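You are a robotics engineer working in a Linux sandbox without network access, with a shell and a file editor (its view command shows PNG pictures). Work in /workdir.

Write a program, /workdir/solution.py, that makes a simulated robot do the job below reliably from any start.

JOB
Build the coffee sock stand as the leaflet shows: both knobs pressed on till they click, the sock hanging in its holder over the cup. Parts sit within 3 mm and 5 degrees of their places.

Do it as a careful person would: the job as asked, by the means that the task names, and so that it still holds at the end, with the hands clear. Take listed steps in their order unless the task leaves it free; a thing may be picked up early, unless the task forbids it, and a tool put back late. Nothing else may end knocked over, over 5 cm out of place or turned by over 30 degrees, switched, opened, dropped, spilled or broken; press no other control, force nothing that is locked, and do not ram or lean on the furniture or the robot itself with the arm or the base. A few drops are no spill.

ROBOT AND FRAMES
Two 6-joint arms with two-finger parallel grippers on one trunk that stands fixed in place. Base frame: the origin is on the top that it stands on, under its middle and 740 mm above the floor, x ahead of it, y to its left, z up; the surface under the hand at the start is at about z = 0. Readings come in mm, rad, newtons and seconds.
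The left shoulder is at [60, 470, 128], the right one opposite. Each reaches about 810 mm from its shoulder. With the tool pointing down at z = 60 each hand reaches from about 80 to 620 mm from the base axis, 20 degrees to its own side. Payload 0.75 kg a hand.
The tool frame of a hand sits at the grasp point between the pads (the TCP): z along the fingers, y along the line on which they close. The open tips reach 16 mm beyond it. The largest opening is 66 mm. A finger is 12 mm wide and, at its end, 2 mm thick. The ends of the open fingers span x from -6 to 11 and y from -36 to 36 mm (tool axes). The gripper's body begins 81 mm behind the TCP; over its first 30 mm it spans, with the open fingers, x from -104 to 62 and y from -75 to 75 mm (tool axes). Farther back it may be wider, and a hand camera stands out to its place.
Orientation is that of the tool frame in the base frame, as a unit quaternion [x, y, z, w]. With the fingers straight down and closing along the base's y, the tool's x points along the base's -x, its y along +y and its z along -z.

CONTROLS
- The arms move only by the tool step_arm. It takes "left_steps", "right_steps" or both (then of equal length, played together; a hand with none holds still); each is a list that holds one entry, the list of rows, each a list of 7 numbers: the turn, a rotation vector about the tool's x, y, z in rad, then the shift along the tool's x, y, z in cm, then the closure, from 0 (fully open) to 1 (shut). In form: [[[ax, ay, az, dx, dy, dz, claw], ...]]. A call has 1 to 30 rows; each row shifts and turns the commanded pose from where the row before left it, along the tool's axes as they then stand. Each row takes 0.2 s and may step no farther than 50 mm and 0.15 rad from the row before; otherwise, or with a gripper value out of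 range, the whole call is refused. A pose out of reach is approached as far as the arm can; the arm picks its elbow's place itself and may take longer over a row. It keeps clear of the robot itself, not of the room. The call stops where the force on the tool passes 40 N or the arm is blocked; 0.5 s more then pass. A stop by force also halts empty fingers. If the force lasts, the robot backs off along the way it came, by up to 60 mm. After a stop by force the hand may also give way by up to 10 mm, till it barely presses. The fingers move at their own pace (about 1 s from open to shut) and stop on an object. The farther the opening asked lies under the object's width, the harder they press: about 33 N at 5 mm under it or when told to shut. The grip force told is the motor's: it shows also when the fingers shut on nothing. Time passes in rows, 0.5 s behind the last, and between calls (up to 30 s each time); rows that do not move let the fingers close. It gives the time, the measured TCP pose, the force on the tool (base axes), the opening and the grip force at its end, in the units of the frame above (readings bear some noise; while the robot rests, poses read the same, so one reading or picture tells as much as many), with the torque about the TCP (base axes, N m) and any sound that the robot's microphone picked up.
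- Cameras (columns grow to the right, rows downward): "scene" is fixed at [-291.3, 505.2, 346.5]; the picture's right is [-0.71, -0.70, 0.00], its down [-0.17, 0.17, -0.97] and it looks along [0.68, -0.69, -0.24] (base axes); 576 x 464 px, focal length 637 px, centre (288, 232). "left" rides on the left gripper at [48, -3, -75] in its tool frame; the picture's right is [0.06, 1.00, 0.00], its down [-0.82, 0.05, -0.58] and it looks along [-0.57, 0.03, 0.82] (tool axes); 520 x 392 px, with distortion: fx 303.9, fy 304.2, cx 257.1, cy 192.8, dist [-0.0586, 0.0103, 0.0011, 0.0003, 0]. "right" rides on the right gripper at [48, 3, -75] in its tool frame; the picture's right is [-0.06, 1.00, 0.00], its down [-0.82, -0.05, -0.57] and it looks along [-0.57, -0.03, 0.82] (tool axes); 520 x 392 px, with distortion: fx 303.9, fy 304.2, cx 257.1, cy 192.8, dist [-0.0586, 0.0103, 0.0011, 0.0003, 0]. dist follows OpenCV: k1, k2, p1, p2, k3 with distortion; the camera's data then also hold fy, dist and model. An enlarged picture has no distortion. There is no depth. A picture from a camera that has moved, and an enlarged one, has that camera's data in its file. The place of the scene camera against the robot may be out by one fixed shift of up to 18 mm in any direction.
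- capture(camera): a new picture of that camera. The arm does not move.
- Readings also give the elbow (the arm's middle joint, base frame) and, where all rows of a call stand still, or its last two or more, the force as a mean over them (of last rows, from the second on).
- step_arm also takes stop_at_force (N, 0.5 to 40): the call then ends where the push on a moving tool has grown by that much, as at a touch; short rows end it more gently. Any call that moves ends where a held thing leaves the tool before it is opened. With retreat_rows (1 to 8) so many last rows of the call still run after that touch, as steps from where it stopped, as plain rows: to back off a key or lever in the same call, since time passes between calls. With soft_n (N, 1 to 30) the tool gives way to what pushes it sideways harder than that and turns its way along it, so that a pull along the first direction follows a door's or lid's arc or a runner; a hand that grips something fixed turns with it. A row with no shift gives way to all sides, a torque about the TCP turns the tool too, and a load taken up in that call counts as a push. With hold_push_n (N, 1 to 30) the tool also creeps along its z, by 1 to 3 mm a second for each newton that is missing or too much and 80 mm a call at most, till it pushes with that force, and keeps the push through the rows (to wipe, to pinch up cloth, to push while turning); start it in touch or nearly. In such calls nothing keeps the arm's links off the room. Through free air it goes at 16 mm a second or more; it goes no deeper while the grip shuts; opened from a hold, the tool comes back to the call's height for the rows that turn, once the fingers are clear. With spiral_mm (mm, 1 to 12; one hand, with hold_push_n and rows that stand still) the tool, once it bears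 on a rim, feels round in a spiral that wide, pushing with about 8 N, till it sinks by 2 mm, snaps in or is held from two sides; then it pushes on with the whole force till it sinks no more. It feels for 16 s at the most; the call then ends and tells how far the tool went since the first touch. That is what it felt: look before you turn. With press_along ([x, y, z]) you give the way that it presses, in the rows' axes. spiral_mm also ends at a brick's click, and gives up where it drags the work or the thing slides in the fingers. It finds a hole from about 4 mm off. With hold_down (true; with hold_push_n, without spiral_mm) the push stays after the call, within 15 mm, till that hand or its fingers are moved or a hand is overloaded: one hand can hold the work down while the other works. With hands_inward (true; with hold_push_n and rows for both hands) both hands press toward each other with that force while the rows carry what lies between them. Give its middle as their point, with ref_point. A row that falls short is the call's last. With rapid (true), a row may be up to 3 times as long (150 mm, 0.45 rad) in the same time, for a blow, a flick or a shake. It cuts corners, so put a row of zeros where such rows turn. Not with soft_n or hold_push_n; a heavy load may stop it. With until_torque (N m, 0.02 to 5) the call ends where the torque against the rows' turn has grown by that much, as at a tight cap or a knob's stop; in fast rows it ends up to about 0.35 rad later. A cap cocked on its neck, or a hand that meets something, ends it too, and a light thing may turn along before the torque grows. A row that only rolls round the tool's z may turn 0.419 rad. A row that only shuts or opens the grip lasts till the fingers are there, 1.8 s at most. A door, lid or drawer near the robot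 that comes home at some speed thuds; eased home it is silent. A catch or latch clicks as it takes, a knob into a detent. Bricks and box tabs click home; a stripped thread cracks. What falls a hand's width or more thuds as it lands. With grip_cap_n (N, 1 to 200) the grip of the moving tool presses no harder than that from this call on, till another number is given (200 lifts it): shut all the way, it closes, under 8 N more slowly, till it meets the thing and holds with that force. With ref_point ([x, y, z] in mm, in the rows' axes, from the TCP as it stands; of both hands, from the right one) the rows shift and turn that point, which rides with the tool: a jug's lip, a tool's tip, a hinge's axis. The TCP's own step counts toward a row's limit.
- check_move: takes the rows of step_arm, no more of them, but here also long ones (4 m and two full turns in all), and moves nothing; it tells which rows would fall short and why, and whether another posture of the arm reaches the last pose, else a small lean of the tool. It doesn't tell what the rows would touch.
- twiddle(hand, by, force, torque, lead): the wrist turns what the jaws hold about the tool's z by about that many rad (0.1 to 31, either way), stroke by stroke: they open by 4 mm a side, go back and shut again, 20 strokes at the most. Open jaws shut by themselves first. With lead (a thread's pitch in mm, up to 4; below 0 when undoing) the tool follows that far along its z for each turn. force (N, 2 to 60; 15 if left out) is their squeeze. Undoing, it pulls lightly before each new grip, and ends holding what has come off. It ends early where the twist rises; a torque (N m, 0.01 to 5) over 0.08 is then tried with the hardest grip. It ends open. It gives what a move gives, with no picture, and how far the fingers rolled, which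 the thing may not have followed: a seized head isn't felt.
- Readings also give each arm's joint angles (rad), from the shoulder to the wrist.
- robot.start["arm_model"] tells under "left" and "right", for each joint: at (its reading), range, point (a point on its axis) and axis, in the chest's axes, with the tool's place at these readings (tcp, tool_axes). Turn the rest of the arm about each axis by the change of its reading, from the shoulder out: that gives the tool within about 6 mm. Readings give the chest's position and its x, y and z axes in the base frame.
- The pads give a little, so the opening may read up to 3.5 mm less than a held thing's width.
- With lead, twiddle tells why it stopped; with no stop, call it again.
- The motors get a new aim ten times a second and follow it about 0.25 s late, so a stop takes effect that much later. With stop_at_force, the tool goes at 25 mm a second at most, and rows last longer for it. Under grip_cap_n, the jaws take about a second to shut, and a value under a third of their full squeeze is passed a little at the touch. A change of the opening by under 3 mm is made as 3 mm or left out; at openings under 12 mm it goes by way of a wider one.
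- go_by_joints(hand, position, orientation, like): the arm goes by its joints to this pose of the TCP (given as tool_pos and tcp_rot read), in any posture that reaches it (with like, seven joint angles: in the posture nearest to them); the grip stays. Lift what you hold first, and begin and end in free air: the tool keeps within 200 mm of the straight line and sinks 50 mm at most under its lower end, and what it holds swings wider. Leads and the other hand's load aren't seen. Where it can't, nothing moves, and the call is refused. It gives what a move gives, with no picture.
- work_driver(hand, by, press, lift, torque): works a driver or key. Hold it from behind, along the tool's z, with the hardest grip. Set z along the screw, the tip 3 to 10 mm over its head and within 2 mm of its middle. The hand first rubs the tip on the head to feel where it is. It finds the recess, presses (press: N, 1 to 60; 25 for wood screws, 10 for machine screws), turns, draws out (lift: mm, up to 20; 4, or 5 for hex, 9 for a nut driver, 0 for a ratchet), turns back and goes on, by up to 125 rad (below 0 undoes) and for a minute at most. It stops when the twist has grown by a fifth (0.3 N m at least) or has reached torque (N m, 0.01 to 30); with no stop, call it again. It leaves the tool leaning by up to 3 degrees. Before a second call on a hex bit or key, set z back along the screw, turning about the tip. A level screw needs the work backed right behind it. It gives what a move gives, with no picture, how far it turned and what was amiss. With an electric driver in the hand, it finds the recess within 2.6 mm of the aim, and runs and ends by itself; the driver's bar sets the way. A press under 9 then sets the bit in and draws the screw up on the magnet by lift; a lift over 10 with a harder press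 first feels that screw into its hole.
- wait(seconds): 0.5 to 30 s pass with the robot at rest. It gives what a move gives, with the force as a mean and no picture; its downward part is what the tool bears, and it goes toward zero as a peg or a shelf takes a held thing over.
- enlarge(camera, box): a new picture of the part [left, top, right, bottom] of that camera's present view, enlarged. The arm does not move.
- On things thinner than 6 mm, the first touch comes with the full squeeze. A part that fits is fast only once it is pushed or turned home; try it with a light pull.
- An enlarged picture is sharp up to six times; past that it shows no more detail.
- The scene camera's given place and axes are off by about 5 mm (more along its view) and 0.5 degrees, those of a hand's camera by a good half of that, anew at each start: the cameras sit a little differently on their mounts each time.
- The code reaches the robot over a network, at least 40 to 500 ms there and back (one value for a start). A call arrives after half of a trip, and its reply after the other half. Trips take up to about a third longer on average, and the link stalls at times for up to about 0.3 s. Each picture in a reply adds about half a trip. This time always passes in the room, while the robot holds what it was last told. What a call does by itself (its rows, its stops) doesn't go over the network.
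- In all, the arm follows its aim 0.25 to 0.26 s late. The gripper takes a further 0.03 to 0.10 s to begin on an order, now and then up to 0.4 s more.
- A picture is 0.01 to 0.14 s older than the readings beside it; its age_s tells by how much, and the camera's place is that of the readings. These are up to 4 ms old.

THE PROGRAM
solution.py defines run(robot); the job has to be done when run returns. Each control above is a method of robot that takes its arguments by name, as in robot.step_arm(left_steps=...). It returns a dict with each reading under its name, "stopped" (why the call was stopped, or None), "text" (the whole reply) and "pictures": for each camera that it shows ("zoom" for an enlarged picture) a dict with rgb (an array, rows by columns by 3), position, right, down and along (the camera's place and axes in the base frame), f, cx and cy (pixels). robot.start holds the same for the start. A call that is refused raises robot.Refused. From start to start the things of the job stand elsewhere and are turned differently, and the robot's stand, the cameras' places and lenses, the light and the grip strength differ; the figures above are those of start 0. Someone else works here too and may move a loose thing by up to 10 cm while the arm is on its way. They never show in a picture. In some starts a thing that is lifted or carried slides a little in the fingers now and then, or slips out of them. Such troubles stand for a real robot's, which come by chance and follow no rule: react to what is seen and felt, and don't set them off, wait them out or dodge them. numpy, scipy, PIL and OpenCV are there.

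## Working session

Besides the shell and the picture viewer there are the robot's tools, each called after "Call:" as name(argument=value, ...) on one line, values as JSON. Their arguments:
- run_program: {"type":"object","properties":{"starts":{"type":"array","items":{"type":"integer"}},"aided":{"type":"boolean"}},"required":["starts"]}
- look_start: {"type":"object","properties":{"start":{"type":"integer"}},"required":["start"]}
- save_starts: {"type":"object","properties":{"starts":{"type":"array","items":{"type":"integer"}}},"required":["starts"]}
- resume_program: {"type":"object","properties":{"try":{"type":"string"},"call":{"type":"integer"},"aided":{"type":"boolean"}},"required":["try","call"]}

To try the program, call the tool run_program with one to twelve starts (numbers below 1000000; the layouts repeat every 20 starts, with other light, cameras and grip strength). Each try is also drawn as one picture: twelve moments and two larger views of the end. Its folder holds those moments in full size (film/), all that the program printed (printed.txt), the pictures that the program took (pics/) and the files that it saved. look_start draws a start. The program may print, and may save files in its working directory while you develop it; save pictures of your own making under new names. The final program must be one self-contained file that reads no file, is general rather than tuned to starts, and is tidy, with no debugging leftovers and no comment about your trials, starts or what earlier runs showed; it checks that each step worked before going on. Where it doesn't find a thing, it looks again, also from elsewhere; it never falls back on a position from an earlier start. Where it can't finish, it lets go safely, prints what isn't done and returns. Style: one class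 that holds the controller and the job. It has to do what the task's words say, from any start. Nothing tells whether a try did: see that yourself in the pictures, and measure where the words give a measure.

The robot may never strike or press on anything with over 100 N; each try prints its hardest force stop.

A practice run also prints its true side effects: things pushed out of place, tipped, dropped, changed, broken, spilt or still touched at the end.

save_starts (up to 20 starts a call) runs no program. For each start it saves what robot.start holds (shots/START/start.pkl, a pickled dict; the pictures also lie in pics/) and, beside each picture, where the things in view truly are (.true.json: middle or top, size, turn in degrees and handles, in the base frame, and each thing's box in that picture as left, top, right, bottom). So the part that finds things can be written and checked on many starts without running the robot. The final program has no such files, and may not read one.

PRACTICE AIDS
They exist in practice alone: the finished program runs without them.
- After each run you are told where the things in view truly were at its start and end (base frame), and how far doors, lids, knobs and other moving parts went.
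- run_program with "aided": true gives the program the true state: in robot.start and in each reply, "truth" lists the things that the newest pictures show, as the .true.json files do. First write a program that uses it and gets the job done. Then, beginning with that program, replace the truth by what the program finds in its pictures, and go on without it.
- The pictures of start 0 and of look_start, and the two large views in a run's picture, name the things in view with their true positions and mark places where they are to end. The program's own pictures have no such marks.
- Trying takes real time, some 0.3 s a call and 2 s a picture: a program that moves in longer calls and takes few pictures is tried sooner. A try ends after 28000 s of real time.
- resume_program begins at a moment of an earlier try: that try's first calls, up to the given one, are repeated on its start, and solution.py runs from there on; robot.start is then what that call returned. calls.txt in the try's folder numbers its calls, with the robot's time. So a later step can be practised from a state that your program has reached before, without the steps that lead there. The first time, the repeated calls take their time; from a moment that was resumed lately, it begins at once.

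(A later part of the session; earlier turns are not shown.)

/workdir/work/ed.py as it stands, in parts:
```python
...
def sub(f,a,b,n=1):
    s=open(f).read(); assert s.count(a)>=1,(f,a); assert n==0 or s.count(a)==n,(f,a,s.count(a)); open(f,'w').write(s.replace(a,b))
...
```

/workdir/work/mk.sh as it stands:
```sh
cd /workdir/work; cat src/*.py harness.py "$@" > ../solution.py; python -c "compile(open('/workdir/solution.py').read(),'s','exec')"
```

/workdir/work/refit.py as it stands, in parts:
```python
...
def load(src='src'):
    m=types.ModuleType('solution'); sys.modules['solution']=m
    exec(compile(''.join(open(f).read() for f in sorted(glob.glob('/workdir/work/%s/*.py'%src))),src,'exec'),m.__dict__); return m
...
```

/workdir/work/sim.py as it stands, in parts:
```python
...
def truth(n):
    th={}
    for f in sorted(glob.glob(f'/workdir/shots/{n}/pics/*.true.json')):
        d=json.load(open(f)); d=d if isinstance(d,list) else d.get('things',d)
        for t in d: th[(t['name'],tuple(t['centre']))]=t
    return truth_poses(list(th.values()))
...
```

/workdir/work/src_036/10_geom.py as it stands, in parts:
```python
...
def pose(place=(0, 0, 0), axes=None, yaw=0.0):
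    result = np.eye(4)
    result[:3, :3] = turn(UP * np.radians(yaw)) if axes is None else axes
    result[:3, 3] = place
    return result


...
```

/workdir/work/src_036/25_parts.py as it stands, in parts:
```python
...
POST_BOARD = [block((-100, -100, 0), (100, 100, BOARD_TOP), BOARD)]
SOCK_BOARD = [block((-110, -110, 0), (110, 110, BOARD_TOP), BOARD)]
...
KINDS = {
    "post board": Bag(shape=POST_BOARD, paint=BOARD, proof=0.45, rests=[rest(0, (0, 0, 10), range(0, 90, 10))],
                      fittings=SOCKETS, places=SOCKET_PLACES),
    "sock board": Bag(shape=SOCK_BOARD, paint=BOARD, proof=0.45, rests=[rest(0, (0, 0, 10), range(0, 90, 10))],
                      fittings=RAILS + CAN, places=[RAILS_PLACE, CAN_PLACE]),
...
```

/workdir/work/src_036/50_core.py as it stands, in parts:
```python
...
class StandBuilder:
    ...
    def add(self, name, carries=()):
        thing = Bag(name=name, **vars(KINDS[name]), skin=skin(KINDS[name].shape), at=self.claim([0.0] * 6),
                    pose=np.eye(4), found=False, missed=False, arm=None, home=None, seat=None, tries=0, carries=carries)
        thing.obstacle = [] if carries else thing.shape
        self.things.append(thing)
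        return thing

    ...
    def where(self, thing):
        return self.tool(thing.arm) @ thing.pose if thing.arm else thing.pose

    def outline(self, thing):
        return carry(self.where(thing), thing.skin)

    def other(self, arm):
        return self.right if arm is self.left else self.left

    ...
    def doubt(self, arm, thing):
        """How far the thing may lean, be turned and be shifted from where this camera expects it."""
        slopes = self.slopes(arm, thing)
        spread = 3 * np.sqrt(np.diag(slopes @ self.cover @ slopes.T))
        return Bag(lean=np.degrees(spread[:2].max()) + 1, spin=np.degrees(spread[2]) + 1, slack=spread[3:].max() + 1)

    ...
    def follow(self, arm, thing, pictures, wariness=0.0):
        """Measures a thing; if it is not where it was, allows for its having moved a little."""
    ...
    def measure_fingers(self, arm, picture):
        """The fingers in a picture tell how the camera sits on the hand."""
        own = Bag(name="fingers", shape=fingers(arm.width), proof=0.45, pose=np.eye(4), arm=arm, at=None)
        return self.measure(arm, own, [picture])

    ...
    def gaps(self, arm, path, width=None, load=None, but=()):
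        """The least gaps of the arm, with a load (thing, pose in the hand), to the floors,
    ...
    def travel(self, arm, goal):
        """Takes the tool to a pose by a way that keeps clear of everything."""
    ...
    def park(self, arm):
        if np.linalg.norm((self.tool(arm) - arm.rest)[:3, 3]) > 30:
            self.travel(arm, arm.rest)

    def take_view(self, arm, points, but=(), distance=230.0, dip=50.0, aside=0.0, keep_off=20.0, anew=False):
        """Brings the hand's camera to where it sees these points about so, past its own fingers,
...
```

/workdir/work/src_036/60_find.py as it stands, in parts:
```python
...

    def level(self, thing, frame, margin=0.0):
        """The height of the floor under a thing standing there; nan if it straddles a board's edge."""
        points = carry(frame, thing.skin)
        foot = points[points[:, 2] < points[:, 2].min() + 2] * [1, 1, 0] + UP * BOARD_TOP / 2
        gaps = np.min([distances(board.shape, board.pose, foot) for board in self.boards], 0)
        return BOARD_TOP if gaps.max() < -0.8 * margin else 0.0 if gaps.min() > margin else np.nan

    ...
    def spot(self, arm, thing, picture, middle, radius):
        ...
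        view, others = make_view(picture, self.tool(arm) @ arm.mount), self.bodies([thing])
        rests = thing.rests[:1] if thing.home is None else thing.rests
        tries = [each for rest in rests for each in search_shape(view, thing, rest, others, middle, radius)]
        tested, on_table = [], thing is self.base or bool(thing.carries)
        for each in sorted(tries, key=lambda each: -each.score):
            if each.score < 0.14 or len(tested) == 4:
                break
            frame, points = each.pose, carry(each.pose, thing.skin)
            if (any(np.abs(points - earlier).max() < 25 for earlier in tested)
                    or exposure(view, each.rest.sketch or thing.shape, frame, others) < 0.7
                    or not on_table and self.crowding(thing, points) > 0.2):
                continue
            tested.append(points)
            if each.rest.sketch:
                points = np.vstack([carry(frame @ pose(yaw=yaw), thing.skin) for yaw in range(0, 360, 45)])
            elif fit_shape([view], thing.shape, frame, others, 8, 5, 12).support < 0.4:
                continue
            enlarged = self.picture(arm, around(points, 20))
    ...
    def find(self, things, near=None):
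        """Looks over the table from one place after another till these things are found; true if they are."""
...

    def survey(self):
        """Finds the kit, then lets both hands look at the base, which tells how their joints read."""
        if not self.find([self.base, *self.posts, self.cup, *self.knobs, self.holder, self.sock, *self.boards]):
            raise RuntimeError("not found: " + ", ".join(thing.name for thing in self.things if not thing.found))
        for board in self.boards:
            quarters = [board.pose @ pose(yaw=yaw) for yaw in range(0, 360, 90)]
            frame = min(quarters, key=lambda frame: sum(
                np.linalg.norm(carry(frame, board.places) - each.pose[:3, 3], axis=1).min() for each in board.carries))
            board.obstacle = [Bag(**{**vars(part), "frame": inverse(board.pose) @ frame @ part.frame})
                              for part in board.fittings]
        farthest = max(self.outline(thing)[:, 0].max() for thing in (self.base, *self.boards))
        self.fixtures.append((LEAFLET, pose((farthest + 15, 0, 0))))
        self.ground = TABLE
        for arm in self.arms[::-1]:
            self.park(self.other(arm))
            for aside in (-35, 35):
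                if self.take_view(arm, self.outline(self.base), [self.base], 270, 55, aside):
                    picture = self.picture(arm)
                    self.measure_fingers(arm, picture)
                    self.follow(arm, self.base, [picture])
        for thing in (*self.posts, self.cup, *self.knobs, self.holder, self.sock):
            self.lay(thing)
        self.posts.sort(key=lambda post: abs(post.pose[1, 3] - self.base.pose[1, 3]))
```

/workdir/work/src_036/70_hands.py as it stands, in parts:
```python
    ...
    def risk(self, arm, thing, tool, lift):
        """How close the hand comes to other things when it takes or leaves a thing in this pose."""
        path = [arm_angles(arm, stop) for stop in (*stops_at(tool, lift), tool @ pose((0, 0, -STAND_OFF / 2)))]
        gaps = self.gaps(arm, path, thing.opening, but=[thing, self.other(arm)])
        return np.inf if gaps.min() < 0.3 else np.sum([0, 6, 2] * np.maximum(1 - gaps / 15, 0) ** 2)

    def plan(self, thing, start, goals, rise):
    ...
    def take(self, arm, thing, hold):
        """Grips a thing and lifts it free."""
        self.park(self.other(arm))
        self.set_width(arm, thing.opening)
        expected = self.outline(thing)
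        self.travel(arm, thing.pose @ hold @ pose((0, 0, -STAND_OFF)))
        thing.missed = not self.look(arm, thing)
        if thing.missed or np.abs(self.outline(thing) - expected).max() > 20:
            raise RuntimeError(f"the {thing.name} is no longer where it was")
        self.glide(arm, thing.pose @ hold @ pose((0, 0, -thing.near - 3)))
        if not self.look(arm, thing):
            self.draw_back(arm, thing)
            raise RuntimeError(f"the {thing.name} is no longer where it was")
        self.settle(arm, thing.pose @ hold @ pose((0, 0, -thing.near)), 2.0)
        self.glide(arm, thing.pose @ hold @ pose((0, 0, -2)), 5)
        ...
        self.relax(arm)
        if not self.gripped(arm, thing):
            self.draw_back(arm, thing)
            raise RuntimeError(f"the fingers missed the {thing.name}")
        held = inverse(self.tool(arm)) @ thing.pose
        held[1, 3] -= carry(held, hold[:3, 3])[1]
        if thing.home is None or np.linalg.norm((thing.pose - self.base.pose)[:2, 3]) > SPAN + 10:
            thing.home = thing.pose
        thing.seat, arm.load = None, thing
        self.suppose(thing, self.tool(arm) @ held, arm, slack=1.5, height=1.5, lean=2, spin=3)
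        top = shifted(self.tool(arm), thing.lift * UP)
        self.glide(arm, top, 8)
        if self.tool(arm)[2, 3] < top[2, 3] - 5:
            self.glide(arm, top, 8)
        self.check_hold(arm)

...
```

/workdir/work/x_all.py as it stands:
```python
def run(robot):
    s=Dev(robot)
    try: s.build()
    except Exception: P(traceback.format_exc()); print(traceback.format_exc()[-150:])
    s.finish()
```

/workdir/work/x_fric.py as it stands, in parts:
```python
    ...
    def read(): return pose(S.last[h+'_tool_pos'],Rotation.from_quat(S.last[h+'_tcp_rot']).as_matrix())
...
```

```bash
cd /workdir/work; cat > t31.py <<'E'
import glob,re,numpy as np,pickle
rows=[]
for run in sorted(glob.glob('/workdir/runs/0[23]*')):
    try: log=open(run+'/log.txt').read(); tr=pickle.load(open(run+'/truth.pkl','rb'))
    except Exception: continue
    T={}
    for n,t in tr:
        for x in t:
            if 'board' in x['name'] and 'centre' in x: T.setdefault(x['name'],x)
    for m in re.finditer(r'#(\d+) (\w) (\w+ board) (ok|FAIL) s([\d.]+) n(\d+).*-> \(([-\d.]+) ([-\d.]+) ([-\d.]+)\)',log):
        n,a,name,ok,s,c,x,y,z=m.groups()
        if name in T: rows.append((float(s),run[-12:],a,name,ok,int(c),round(np.hypot(float(x)-T[name]['centre'][0],float(y)-T[name]['centre'][1]))))
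print(len(rows))
for r in sorted(rows):
    if r[0]<0.78 or r[-1]>22: print(r)
print(np.percentile([r[0] for r in rows if r[4]=='ok'],[0,2,5,10,25,50,75]))
E
python t31.py
```

```text
123
(0.38, '026_start111', 'L', 'post board', 'FAIL', 78, 49)
(0.39, '035_start148', 'L', 'sock board', 'FAIL', 51, 77)
(0.4, '036_start154', 'L', 'post board', 'FAIL', 50, 44)
(0.42, '026_start111', 'L', 'post board', 'FAIL', 76, 80)
(0.43, '031_start114', 'L', 'post board', 'FAIL', 53, 45)
(0.44, '027_start114', 'L', 'post board', 'FAIL', 54, 45)
(0.44, '035_start148', 'L', 'sock board', 'FAIL', 59, 58)
(0.45, '026_start111', 'L', 'post board', 'FAIL', 82, 55)
(0.46, '031_start131', 'L', 'post board', 'FAIL', 84, 50)
(0.47, '036_start151', 'L', 'post board', 'FAIL', 78, 43)
(0.48, '026_start101', 'L', 'post board', 'FAIL', 75, 51)
(0.5, '036_start158', 'L', 'sock board', 'ok', 58, 43)
(0.51, '026_start108', 'R', 'sock board', 'ok', 74, 10)
(0.53, '027_start114', 'L', 'post board', 'ok', 71, 33)
(0.53, '031_start114', 'L', 'post board', 'ok', 73, 33)
(0.53, '036_start154', 'L', 'post board', 'ok', 67, 41)
(0.55, '036_start154', 'R', 'sock board', 'ok', 67, 22)
(0.61, '031_start130', 'R', 'sock board', 'ok', 60, 83)
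(0.64, '036_start155', 'L', 'sock board', 'ok', 76, 25)
(0.92, '026_start109', 'L', 'sock board', 'ok', 183, 51)
(0.92, '026_start112', 'L', 'sock board', 'ok', 171, 26)
(0.92, '027_start129', 'L', 'sock board', 'ok', 183, 51)
(0.92, '031_start129', 'L', 'sock board', 'ok', 183, 50)
(0.92, '036_start149', 'L', 'sock board', 'ok', 183, 49)
(0.93, '036_start156', 'L', 'sock board', 'ok', 166, 24)
[0.5   0.53  0.583 0.9   0.93  0.975 0.99 ]
```

```bash
cd /workdir/work; grep -n "SPOT\| ok \|FAIL" ../runs/036_start158/log.txt | head -50 | cut -c1-190
```

```text
1:#0 L fingers ok s0.99 n145 sl9 su1 [-0.1  0.1  0.1] [-1.9  1.2  1.3] -> (396.9 309.3 254.6) y179.9 t179.5
4:#3 R fingers ok s0.99 n142 sl9 su4 [ 0.3  0.1 -0.2] [ 3.4  3.5 -1.1] -> (282.0 -68.4 287.6) y180.0 t179.0
9:#10 L base ok s0.91 n290 sl150 su0 [-0.5  1.4 -2.4] [-0.6 -3.9  1.7] -> (227.0 2.2 0.0) y81.7 t0.0 T(219 1 18 -99 0)
10:SPOT base True score 0.52 10.9s
11:SPOT post False score 0.00 0.5s
12:SPOT post False score 0.00 0.4s
13:SPOT cup False score 0.00 0.2s
14:#11 L knob FAIL s0.29 n29 sl134 su-1 [0. 0. 0.] [0. 0. 0.] -> (530.8 -59.5 5.0) y0.0 t0.0
15:SPOT knob False score 0.19 4.1s
16:#12 L knob FAIL s0.28 n28 sl134 su-1 [0. 0. 0.] [0. 0. 0.] -> (530.8 -59.5 5.0) y0.0 t0.0
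17:SPOT knob False score 0.19 3.8s
18:#13 L holder ok s0.90 n217 sl147 su1 [-0.2 -0.8  1.6] [-4.9  7.9  4.4] -> (211.3 -264.3 15.1) y97.7 t0.1 T(201 -262 26 -83 0)
19:SPOT holder True score 0.22 40.1s
20:#14 L sock ok s0.82 n373 sl134 su0 [ 0.5 -0.4 -1.5] [-3.2  7.4  5.1] -> (318.3 -202.1 108.3) y-82.5 t0.5 T(314 -236 71 -83 0)
21:SPOT sock True score 0.36 11.3s
22:#15 L sock board ok s0.50 n58 sl133 su1 [0.7 0.6 6.8] [-21.8  -7.5  -1.5] -> (299.0 -248.6 -0.1) y7.3 t0.1 T(314 -236 71 -83 0)
23:SPOT sock board True score 0.16 26.4s
25:#19 L post ok s0.82 n313 sl123 su2 [-0.1 -1.2 -0. ] [-0.3  2.9  8.8] -> (302.2 222.4 29.6) y0.1 t0.6 T(300 220 121 -90 0)
26:SPOT post True score 0.28 3.9s
27:SPOT post False score 0.00 0.8s
28:#20 L cup ok s0.84 n201 sl123 su0 [ 0.  -0.3  0.7] [1.  0.6 2. ] -> (197.9 214.3 6.2) y-89.3 t0.1 T(195 196 39 -90 0)
29:SPOT cup True score 0.25 8.4s
30:#21 L knob ok s0.66 n68 sl123 su0 [ 1.4  0.4 -0.1] [ 0.9 -1.6 -0.6] -> (258.5 202.9 5.2) y-0.4 t0.0 T(255 203 24 47 0)
31:SPOT knob True score 0.34 6.8s
32:SPOT knob False score 0.00 0.5s
35:SPOT post False score 0.00 0.1s
36:SPOT knob False score 0.00 0.2s
38:#30 R post ok s0.75 n242 sl156 su0 [0.1 1.2 0. ] [ 0.8  2.6 -2.7] -> (293.7 202.1 24.5) y-0.2 t0.2 T(300 220 121 -90 0)
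39:SPOT post True score 0.31 3.5s
40:SPOT knob False score 0.00 0.3s
41:SPOT post board False score 0.00 2.1s
44:#36 L knob FAIL s0.19 n18 sl129 su-1 [0. 0. 0.] [0. 0. 0.] -> (532.2 -47.5 5.0) y0.0 t0.0
45:SPOT knob False score 0.21 2.8s
46:SPOT post board False score 0.00 1.5s
48:#40 L knob ok s0.88 n91 sl123 su0 [ 0.2 -0.7 -0. ] [-0.4 -0.7  1.6] -> (202.6 297.1 5.2) y-0.1 t0.0 T(202 297 24 35 0)
49:SPOT knob True score 0.40 2.4s
50:#41 L post board ok s0.95 n163 sl123 su1 [-0.3 -0.   0.8] [-2.7 -4.2 -3.2] -> (240.7 241.0 -0.2) y0.8 t0.0
51:SPOT post board True score 0.35 11.2s
54:#46 R fingers ok s0.97 n138 sl5 su1 [-0.   0.2 -0.2] [ 0.1  0.3 -0.8] -> (158.6 -74.9 167.1) y-129.2 t176.6
55:#46 R base ok s0.94 n304 sl38 su4 [-1.8  1.3  0.7] [ -0.2 -11.7  -0.7] -> (226.9 1.0 -0.1) y82.7 t0.1 T(219 1 18 -99 0)
57:#49 R fingers ok s0.98 n140 sl4 su0 [-0.1  0.1 -0. ] [-0.1  0.2 -0.5] -> (251.4 -95.8 166.6) y-74.5 t176.8
58:#49 R base ok s0.92 n266 sl13 su3 [-0.6 -1.3 -0.1] [-2.3 -3.4 -1.7] -> (223.9 1.1 -0.1) y81.8 t0.1 T(219 1 18 -99 0)
61:#54 L fingers ok s0.97 n137 sl5 su0 [ 0.1  0.1 -0. ] [0.1 0.2 0.3] -> (261.2 93.6 176.6) y74.9 t169.7
62:#54 L base ok s0.86 n239 sl13 su1 [-0.2 -0.9 -0.1] [-1.4 -1.9 -0.1] -> (223.8 0.7 -0.2) y81.7 t0.1 T(219 1 18 -99 0)
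64:#57 L fingers ok s0.99 n144 sl4 su0 [-0.1  0.1 -0. ] [-0.1  0.1  0.3] -> (186.3 99.3 159.6) y114.0 t178.3
65:#57 L base ok s0.87 n277 sl9 su1 [0.3 0.8 0.1] [-1.3  0.5  0.3] -> (223.8 0.7 -0.2) y81.7 t0.1 T(219 1 18 -99 0)
75:#60 L base ok s0.87 n364 sl6 su1 [0.1 0.6 0.1] [-0.8  0.5  0.3] -> (224.0 0.7 0.0) y81.7 t0.1 T(219 1 18 -99 0)
80:#66 R base ok s0.91 n253 sl9 su1 [-0.6 -0.7  0. ] [0.7 0.2 1. ] -> (224.0 1.4 0.0) y81.7 t0.1 T(219 1 18 -99 0)
82:#68 R base ok s0.89 n235 sl5 su1 [-0.4 -0.  -0.1] [ 0.1  0.2 -0.6] -> (224.1 1.7 0.0) y81.7 t0.1 T(219 1 18 -99 0)
89:#75 R base ok s0.83 n201 sl9 su0 [-0.   0.2 -0. ] [-0.4 -0.2  0.2] -> (223.6 0.2 0.6) y81.7 t0.6 T(218 -1 19 -99 0)
```

```bash
cd /workdir/work; cat > t32.py <<'E'
import glob,re,numpy as np,pickle,sys
rows=[]
for run in sorted(glob.glob('/workdir/runs/%s*'%sys.argv[1])):
    try: log=open(run+'/log.txt').read(); tr=pickle.load(open(run+'/truth.pkl','rb'))
    except Exception: continue
    T={}
    for n,t in tr:
        for x in t:
            if 'centre' in x: T[x['name']]=x
    b=re.findall(r'\n    base \(([-\d.]+) ([-\d.]+) ([-\d.]+)\)',log)
    if not b or not T: continue
    off=np.array(b[-1][:2],float)-T['sock stand base']['centre'][:2]
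    for name,x,y,z,yaw in re.findall(r'\n    (\w+ board) \(([-\d.]+) ([-\d.]+) ([-\d.]+)\) y([-\d.]+)',log)[-2:]:
        s=re.findall(name+r' ok s([\d.]+)',log)
        if name in T and s: rows.append((round(np.hypot(*(np.array([x,y],float)-off-T[name]['centre'][:2]))),run[-12:],name,s[-1],round((float(yaw)-T[name]['yaw']+45)%90-45)))
for r in sorted(rows)[-25:]: print(r)
print(len(rows))
E
python t32.py '0[23]'
```

```text
(4, '031_start113', 'sock board', '0.90', 0)
(4, '031_start129', 'sock board', '0.92', 1)
(4, '035_start143', 'post board', '0.97', -1)
(4, '035_start146', 'sock board', '0.93', 0)
(4, '036_start155', 'post board', '0.99', 0)
(5, '031_start130', 'post board', '0.99', 1)
(5, '036_start149', 'sock board', '0.92', 1)
(5, '036_start150', 'sock board', '0.97', 1)
(5, '036_start158', 'post board', '0.95', 1)
(6, '026_start100', 'sock board', '0.88', 0)
(6, '026_start105', 'sock board', '1.00', -1)
(6, '026_start109', 'sock board', '0.92', 1)
(6, '026_start111', 'sock board', '0.98', 0)
(6, '031_start117', 'sock board', '0.93', 0)
(7, '026_start109', 'post board', '0.98', 2)
(7, '031_start110', 'sock board', '0.89', 1)
(15, '036_start154', 'sock board', '0.55', -1)
(16, '026_start108', 'sock board', '0.51', 0)
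(18, '036_start155', 'sock board', '0.64', 0)
(27, '031_start114', 'post board', '0.53', 0)
(28, '027_start114', 'post board', '0.53', 0)
(31, '036_start158', 'sock board', '0.50', 0)
(39, '036_start154', 'post board', '0.53', 0)
(47, '027_start117', 'post board', '0.99', 20)
(83, '031_start130', 'sock board', '0.61', 1)
112
```

```bash
cd /workdir/work; python - <<'E'
import pickle
tr=pickle.load(open('/workdir/runs/027_start117/truth.pkl','rb'))
last=None
for n,t in tr:
    for x in t:
        if x['name']=='post board':
            k=(x['centre'],x['yaw'])
            if k!=last: print(n,k); last=k
E
grep -n "board" ../runs/027_start117/log.txt | cut -c1-200; grep -c . ../runs/027_start117/log.txt; grep TROUBLE ../runs/027_start117/log.txt | head
```

```text
1 ([342.0, 184.0, 15.0], -98.0)
97 ([343.0, 137.0, 15.0], -116.0)
284 ([344.0, 138.0, 15.0], -116.0)
285 ([344.0, 138.0, 15.0], -117.0)
21:#14 L sock board ok s0.94 n158 sl133 su1 [-0.   0.1  3.8] [  4.4 -11.   -3.9] -> (326.9 -300.2 -0.2) y83.8 t0.1 T(286 -290 26 -95 0)
22:SPOT sock board True score 0.43 7.9s
32:#22 L post board ok s0.99 n163 sl123 su3 [-0.5  0.7  1.4] [ 4.4 -2.5 -5.2] -> (336.7 183.1 -0.4) y81.7 t0.2
33:SPOT post board True score 0.48 9.7s
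747:    post board (338.8 185.9 -0.3) y82.6 t0.2
748:    sock board (339.8 -289.8 -0.4) y85.4 t0.1
749
TROUBLE the left arm was stopped: stopped in row 7 (left hand): the held thing left the tool install>pick_up>take>glide>steer>send>send
TROUBLE the left arm was stopped: stopped in row 13 (left hand): the held thing left the tool install>bring>seat_load>travel>steer>send>send
TROUBLE the knob is no longer where it was install>press_home
```

```bash
cd /workdir/work; sed -n 34,125p ../runs/027_start117/log.txt | cut -c1-170; ls ../runs/027_start117 | grep -v "^m[0-9]\|state" 
```

```text
  #24 t29 l 4 travel [223.4 307.4 328.8] lag [ 4 -6 -8 -2 -3  0] F [ 0 -1 -3] w 65.9   
  #26 t33 r 14 travel [255.8 -73.6 170.2] lag [ 3 16 -8  1 -4  2] F [-3 -6 -1] w 65.9   
#27 R fingers ok s0.87 n122 sl5 su1 [0.4 0.1 0.4] [-0.1 -0.2  0.8] -> (255.8 -73.6 170.2) y-158.6 t177.0
#27 R base ok s0.93 n260 sl64 su2 [1.3 2.2 0.2] [-1.6  5.1  0.8] -> (355.0 -28.5 -0.1) y13.5 t0.1 T(355 -28 18 -167 0)
  #29 t37 r 17 travel [ 362.1 -122.1  171.2] lag [ -1 -15  -6   2  -2  -3] F [ 1  0 -2] w 65.9   
#30 R fingers ok s0.96 n131 sl4 su0 [0.  0.3 0.4] [ 0.1 -0.1  0.3] -> (362.1 -122.1 171.4) y-88.8 t170.1
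#30 R base ok s0.89 n272 sl14 su1 [0.9 0.3 0. ] [-1.  -0.6  0.3] -> (354.1 -29.9 -0.1) y13.1 t0.1 T(355 -28 18 -167 0)
  #32 t40 r 13 travel [ 221.2 -310.1  330. ] lag [ 1 -2  3 -1  4  1] F [4 4 4] w 65.9   
  #34 t44 l 13 travel [368.1  89.2 224.8] lag [-4 10 -5 -4 -8  3] F [-6  6 -3] w 65.9   
#35 L fingers ok s0.79 n108 sl5 su0 [ 0.1  0.2 -0.2] [ 0. -0.  0.] -> (368.0 89.1 224.8) y85.4 t163.0
#35 L base ok s0.91 n249 sl16 su1 [-0.2 -0.6  0.3] [ 2.9  2.9 -0.3] -> (353.3 -28.8 -0.1) y13.6 t0.1 T(355 -28 18 -167 0)
  #37 t48 l 17 travel [268.5  13.6 173. ] lag [-1  7  7 -3 -6 -5] F [ 1 -1  3] w 65.9   
#38 L fingers ok s0.86 n126 sl4 su0 [-0.2  0.2 -0.3] [-0.   0.1 -0. ] -> (268.4 13.7 173.0) y155.3 t169.7
#38 L base ok s0.89 n273 sl12 su1 [ 0.6  0.3 -0.1] [-1.5  1.  -2.3] -> (353.1 -28.1 -0.1) y13.6 t0.1 T(355 -28 18 -167 0)
LAY su0 [0.2 0.5] -0.3
LAY su0 [0.3 0.3] 0.3
LAY su0 [0.1 0.1] 1.8
LAY su1 [-0. -0.] 4.6
LAY su1 [-0. -0.] 4.5
LAY su0 [0.1 0. ] -2.8
LAY su0 [ 0.1 -0.1] -0.2
=== SAVED 0 call 38
  #40 t52 l 17 travel [221.1 306.9 327.8] lag [-2 -5  4  2  4 -1] F [ 3 -5  3] w 65.9   
  #42 t55 r 12 travel [ 300.1 -115.5  182.1] lag [  5  13 -10   3  -4  -2] F [-4 -6 -2] w 65.9   
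#43 R base ok s0.84 n370 sl9 su0 [-0.4  0.3  0.1] [-0.9 -0.5 -0.5] -> (353.4 -27.6 -0.0) y13.6 t0.2 T(355 -28 18 -167 0)
LAY su0 [-0.1 -0.1] 0.0
PLAN base right cost 0.1 az 110 dip 90 [ 1.  -0.8  1.1  0.   1.3 -0.8] az 109 dip 90 [ 1.2 -1.   1.5  0.   1.1 -0.7] 0.1s
  #44 t58 r 7 set_width [ 300.3 -114.2  183.4] lag [ 3 13 -7  3 -4 -2] F [-4 -8 -2] w 28.1   
  #46 t61 r 12 travel [319.6 -33.  106.7] lag [ 2 14 -7  3  5 -5] F [ -6 -10  -2] w 28.1   
#47 R base ok s0.90 n234 sl8 su0 [-0.2  0.  -0. ] [-0.6  0.9  0.4] -> (353.8 -27.1 -0.0) y13.6 t0.1 T(355 -28 18 -167 0)
  #48 t63 r 4 glide [319.4 -33.2  63.7] lag [ 1 17 -2  7  2 -4] F [0 2 3] w 28.1   
#49 R base ok s0.83 n207 sl5 su1 [-0.2  0.6  0.4] [-0.5 -0.3 -1. ] -> (353.8 -27.1 -0.0) y13.6 t0.1 T(355 -28 18 -167 0)
  #50 t64 r 2 settle [319.8 -32.6  60.9] lag [ 1 13  7  7 -7 -4] F [1 2 4] w 28.1   
  #51 t65 r 4 glide [319.8 -32.4  47.3] lag [-2 13  1  9  2 -5] F [0 2 3] w 28.1   
  #52 t68 r 7 set_width [319.4 -33.   47.3] lag [-2 12  3  9 -4 -1] F [-4 -6  2] w 7.0   
  #53 t69 r 3 relax [319.4 -33.   47.3] lag [-2  9  3  3 -3 -1] F [-3 -4  2] w 7.0   
  #54 t70 r 2 glide [318.6 -35.   48.2] lag [ -2 -15 -10   5   1  -1] F [-3 -3 -4] w 7.0   
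#55 R base ok s0.79 n176 sl10 su0 [0.5 0.7 0.5] [-0.8  0.1 -0. ] -> (351.6 -29.6 0.5) y14.1 t0.9 T(353 -31 19 -167 1)
  #56 t73 r 11 glide [209.7 -46.7  48.7] lag [ 15 -25   8  22  -4  -7] F [7 7 0] w 7.0   
#57 R base ok s0.78 n174 sl14 su0 [0.2 0.7 0.2] [-0.4 -0.  -0.4] -> (243.2 -42.0 1.1) y13.0 t0.6 T(245 -44 18 -168 0)
  #58 t74 r 4 glide [199.  -49.2  48.3] lag [  9 -30   4  21  -2 -23] F [ 6  9 -2] w 7.0   
#59 R base ok s0.81 n184 sl14 su0 [ 0.  -0.9 -0.6] [ 0.6 -0.1  0.6] -> (231.6 -40.9 0.8) y18.6 t0.7 T(234 -43 18 -162 0)
  #60 t76 r 2 glide [196.5 -57.9  48.9] lag [ -4 -36   4  12  -2   0] F [ 4 11 -4] w 7.0   
#61 R base ok s0.82 n187 sl14 su0 [ 0.1 -0.5  0.7] [0.1 0.4 0.2] -> (228.6 -48.1 1.4) y21.2 t0.7 T(230 -50 18 -160 0)
  #62 t77 r 4 sink [195.9 -58.4  48.3] lag [-4 -9  2 10 -2  0] F [-1  0  0] w 7.0   
  #63 t78 r 4 sink [195.9 -58.4  48.3] lag [-4 -1  2 10 -2  0] F [-2  0  1] w 7.0   
  #64 t80 r 4 sink [195.8 -58.6  47.8] lag [-4  7  0 10  0  2] F [ 1  5 12] w 7.0   
  #65 t81 r 4 sink [195.8 -58.6  47.8] lag [-4 13  0 10  0  2] F [-1  1  8] w 7.0   
  #66 t82 r 4 sink [195.8 -58.6  47.8] lag [-4 20  0 10  0  2] F [-2 -2  7] w 7.0   
  #67 t84 r 4 sink [195.8 -58.6  47.8] lag [-4 26  0 10  0  2] F [-2 -2  9] w 7.0   
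  #68 t85 r 3 relax [195.8 -58.6  47.8] lag [-2  9  0  3  0  2] F [-1 -1  5] w 7.0   
  #69 t87 r 7 set_width [196.2 -58.8  47.8] lag [-2  9  0  5  0 -3] F [-1 -1  1] w 27.8   
  #70 t90 r 8 glide [197.7 -60.7  99. ] lag [ -1 -26  -9  11   2  -6] F [ 0  0 -5] w 27.8   
=== SAVED 0 call 70
  #71 t92 r 7 set_width [197.6 -61.1  99.9] lag [ -1 -24  -9  11   0  -6] F [ 1  3 -3] w 65.9   
  #73 t95 r 11 travel [ 191.5 -143.8  188.2] lag [ -8 -12  -3   8   1  -4] F [2 8 1] w 65.9   
#74 R base ok s0.85 n346 sl17 su0 [ 0.1  0.2 -0.6] [ 0.8 -0.6  1.2] -> (228.3 -49.3 0.1) y20.7 t0.1 T(230 -50 18 -160 0)
=== SAVED 1 call 74
  #76 t98 r 11 travel [ 223.1 -310.8  329.1] lag [  9  -5 -14  -4   4   6] F [ 1  2 -4] w 65.9   
  #78 t100 l 9 travel [338.1 218.1 235.4] lag [-1 13 -8  4 -2 -6] F [-5  3 -3] w 65.9   
#79 L post ok s0.83 n272 sl12 su1 [-0.3 -0.2 -0. ] [ 0.6 -0.5  2.2] -> (395.1 159.1 30.1) y2.1 t0.4 T(398 156 121 -98 0)
MISFIT post {'beside': 205.9, 'over': -0.1, 'lean': 0.4, 'spin': 0.0} [ 96.7 181.8  -0.1]
MISFIT post {'beside': 205.9, 'over': -0.1, 'lean': 0.4, 'spin': 0.0} [ 96.7 181.8  -0.1]
PLAN post left cost 0.2 az -13 dip 55 [-0.9 -1.4  1.6  0.5  0.9 -0.9] az -69 dip 55 [-1.1 -1.1  1.2 -0.1  0.8  0.2] 0.1s
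  #80 t103 l 7 set_width [337.9 218.2 234.6] lag [-1 13 -8  4 -2 -6] F [-5  4 -3] w 50.0   
  #82 t106 l 12 travel [358.7 166.2 247.2] lag [ -2 -20   8   5 -11  -4] F [ 5 -5  2] w 50.0   
#83 L post ok s0.91 n174 sl12 su2 [-0.1 -0.5  0.5] [ 0.3 -2.6  1.2] -> (394.4 158.2 30.0) y3.2 t0.3 T(398 156 121 -98 0)
  #84 t107 l 4 glide [376.8 162.9 228.1] lag [ 2 12  7  7 -9 -6] F [ 0 -1  4] w 50.0   
#85 L post ok s0.94 n170 sl7 su0 [ 0.1 -0.1  0.3] [0.7 0.5 0.4] -> (394.5 158.3 30.0) y3.9 t0.3 T(398 156 121 -98 0)
  #86 t109 l 3 settle [379.8 161.9 219.1] lag [ 0 12  2  7 -1 -5] F [ 0 -3  3] w 50.0   
  #87 t110 l 5 glide [389.2 159.  203.1] lag [  4  13 -11   2   4   0] F [-4  5 -2] w 50.0   
  #88 t111 l 3 settle [393.6 159.9 203.3] lag [  3   8  -1   0 -14   1] F [-4  5 -2] w 50.0   
  #89 t112 l 2 settle [393.4 158.9 203. ] lag [ 1  8 -1 -1 -2  2] F [0 0 1] w 50.0   
  #90 t113 l 2 settle [393.2 159.2 202.8] lag [ 1  8 -1 -7  3  8] F [0 1 2] w 50.0   
  #91 t116 l 7 set_width [393.1 159.6 202.7] lag [ 1  8 -1 -7  1  9] F [1 1 2] w 25.9   
  #92 t117 l 3 relax [393.1 159.5 202.7] lag [ 1  8 -1 -3  1  4] F [0 2 1] w 25.9   
  #93 t119 l 7 glide [392.7 158.5 237.9] lag [0 0 0 0 0 0] F [-1  2 -2] w 10.7   STOP stopped in row 7 (left hand): the held thing left the tool; the commanded pose is no
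TROUBLE the left arm was stopped: stopped in row 7 (left hand): the held thing left the tool install>pick_up>take>glide>steer>send>send
  #94 t120 l 3 relax [392.7 158.5 237.9] lag [0 0 0 0 0 0] F [-1  2 -3] w 10.7   
  #95 t121 r 3 relax [ 223.3 -311.3  327.5] lag [  7  -5 -10  -3   4   8] F [1 1 4] w 65.9   
=== SAVED 1 call 95
  #97 t125 l 14 travel [299.7 -20.8 245.9] lag [0 0 0 0 0 0] F [ 3 -5  4] w 0.0   STOP stopped in row 13 (left hand): the held thing left the tool; the commanded pose is 
TROUBLE the left arm was stopped: stopped in row 13 (left hand): the held thing left the tool install>bring>seat_load>travel>steer>send>send
  #98 t126 l 3 relax [299.7 -20.8 245.9] lag [0 0 0 0 0 0] F [ 2 -5  4] w 0.0   
  #99 t129 l 7 set_width [299.2 -20.9 245.8] lag [ 0  0  0  3 -1 -2] F [0 0 0] w 50.0   
  #100 t131 l 7 glide [288.9   9.7 288. ] lag [  1 -23  -4   0  -4  -4] F [ 0 -1 -4] w 50.0   
  #101 t132 r 3 relax [ 223.8 -312.3  326.6] lag [ 7 -5 -6 -3  3  7] F [1 2 5] w 65.9   
  #103 t135 l 14 travel [221.1 311.4 331. ] lag [-13   3  -4  13   6 -12] F [ 3 -4  4] w 50.0   
=== SAVED 1 call 103
  #105 t139 r 10 travel [ 243.8 -136.8  277.7] lag [  4  -1 -19  -1  11   5] F [-4 -8 -6] w 65.9   
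SPOT post False score 0.00 0.2s
  #108 t142 r 10 travel [ 222.5 -307.2  326.8] lag [  9 -22 -10  -7   3  12] F [4 4 5] w 65.9   
calls.txt
film.png
log.txt
printed.txt
sent.pkl
solution.py
truth.pkl
v009.png
v017.png
v106.png
v112.png
v115.png
v177.png
v257.png
v401.png
v478.png
views.pkl
```

```bash
cd /workdir/work; cat ed.py; python - <<'E'
from ed import *
sub(K,'''"post board": Bag(shape=POST_BOARD, paint=BOARD, proof=0.45''','''"post board": Bag(shape=POST_BOARD, paint=BOARD, proof=0.7''')
sub(K,'''"sock board": Bag(shape=SOCK_BOARD, paint=BOARD, proof=0.45''','''"sock board": Bag(shape=SOCK_BOARD, paint=BOARD, proof=0.7''')
sub(F,'''    def level(self, thing, frame, margin=0.0):''','''    def twin_at(self, arm, thing, frame):
        """Whether what this hand sees there may be a like thing that is known already."""
        return any(np.linalg.norm((self.where(each) - frame)[:3, 3]) < min(self.doubt(arm, each).slack + 10, 45)
                   for each in self.things if each.found and each.name == thing.name)

    def level(self, thing, frame, margin=0.0):''')
sub(F,'''            if (any(np.abs(points - earlier).max() < 25 for earlier in tested)
''','''            if (any(np.abs(points - earlier).max() < 25 for earlier in tested) or self.twin_at(arm, thing, frame)
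''')
sub(F,'''    def survey(self):
        """Finds the kit, then lets both hands look at the base, which tells how their joints read."""
''','''    def calibrate(self, distance, dip, asides):
        """Lets both hands look at the base, which tells how their joints read."""
        for arm in self.arms[::-1]:
            self.park(self.other(arm))
            for aside in asides:
                if self.take_view(arm, self.outline(self.base), [self.base], distance, dip, aside):
                    picture = self.picture(arm)
                    self.measure_fingers(arm, picture)
                    self.follow(arm, self.base, [picture])

    def survey(self):
        """Finds the kit from high above; only then may the hands come down among its parts."""
        if self.find([self.base]):
            self.calibrate(400, 65, [0])
''')
sub(F,'''        for arm in self.arms[::-1]:
            self.park(self.other(arm))
            for aside in (-35, 35):
                if self.take_view(arm, self.outline(self.base), [self.base], 270, 55, aside):
                    picture = self.picture(arm)
                    self.measure_fingers(arm, picture)
                    self.follow(arm, self.base, [picture])
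        for thing in (''','''        self.calibrate(270, 55, [-35, 35])
        for thing in (''')
sub(H,'''        """How close the hand comes to other things when it takes or leaves a thing in this pose."""
''','''        """How close the hand comes to other things when it takes or leaves a thing in this pose,
        and how often it has failed to take it so."""
''')
sub(H,'''        return np.inf if gaps.min() < 0.3 else np.sum([0, 6, 2] * np.maximum(1 - gaps / 15, 0) ** 2)
''','''        failures = sum(np.abs((tool - earlier) * [50, 50, 50, 1]).max() < 20 for earlier in thing.failed_takes)
        return np.inf if gaps.min() < 0.3 else failures + np.sum([0, 6, 2] * np.maximum(1 - gaps / 15, 0) ** 2)
''')
sub(H,'''        expected = self.outline(thing)
        self.travel(''','''        expected = self.outline(thing)
        thing.failed_takes.append(thing.pose @ hold)
        self.travel(''')
sub(H,'''        thing.seat, arm.load = None, thing
''','''        thing.seat, thing.failed_takes, arm.load = None, [], thing
''')
sub(C,'''                    pose=np.eye(4), found=False, missed=False, arm=None, home=None, seat=None, tries=0, carries=carries)
''','''                    pose=np.eye(4), found=False, missed=False, arm=None, home=None, seat=None,
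                    tries=0, failed_takes=[], carries=carries)
''')
E
sh mk.sh x_all.py; (OMP_NUM_THREADS=1 timeout 500 python fake.py 18 > f1.txt 2>&1 &) ; mkdir -p /tmp/f2; OMP_NUM_THREADS=1 timeout 500 python fake.py 9 2>&1 | tail -5; sleep 20; tail -5 f1.txt
```

```text
C='src/50_core.py'; F='src/60_find.py'; H='src/70_hands.py'; J='src/80_job.py'; K='src/25_parts.py'; V='src/30_vision.py'; A='src/40_arm.py'
def sub(f,a,b,n=1):
    s=open(f).read(); assert s.count(a)>=1,(f,a); assert n==0 or s.count(a)==n,(f,a,s.count(a)); open(f,'w').write(s.replace(a,b))
def cut(f,a,b,new):
    s=open(f).read(); i=s.index(a); j=s.index(b,i) if b else len(s); open(f,'w').write(s[:i]+new+s[j:])
The stand is built.
calls 532 time 478 base [233. -72.   0.] -161
  post [75.2  0.1 31. ] 15 0.0;  post [-74.2   0.2  31. ] 0 0.0;  knob [-74.4   1.7 217. ] 26 0.0;  knob [ 75.7   1.7 217. ] 89 0.0;  cup [-0.1 -0.9 30.2] 115 0.0;  holder [  0.4   0.1 207. ] 180 0.0;  sock [  0.1  -0.5 218.7] 116 0.0;The stand is built.
calls 545 time 485 base [232. -11.   0.] -161
  post [75. -0. 31.] 15 0.0;  post [-74.8   0.2  31.1] 15 0.0;  knob [ 75.2   1.7 217. ] 35 0.0;  knob [-75.3   1.9 217. ] 92 0.0;  cup [-0.  -1.  30.3] 115 0.0;  holder [  0.1   0.1 207. ] 180 0.0;  sock [ -0.2  -0.3 218.6] 115 0.0;
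```

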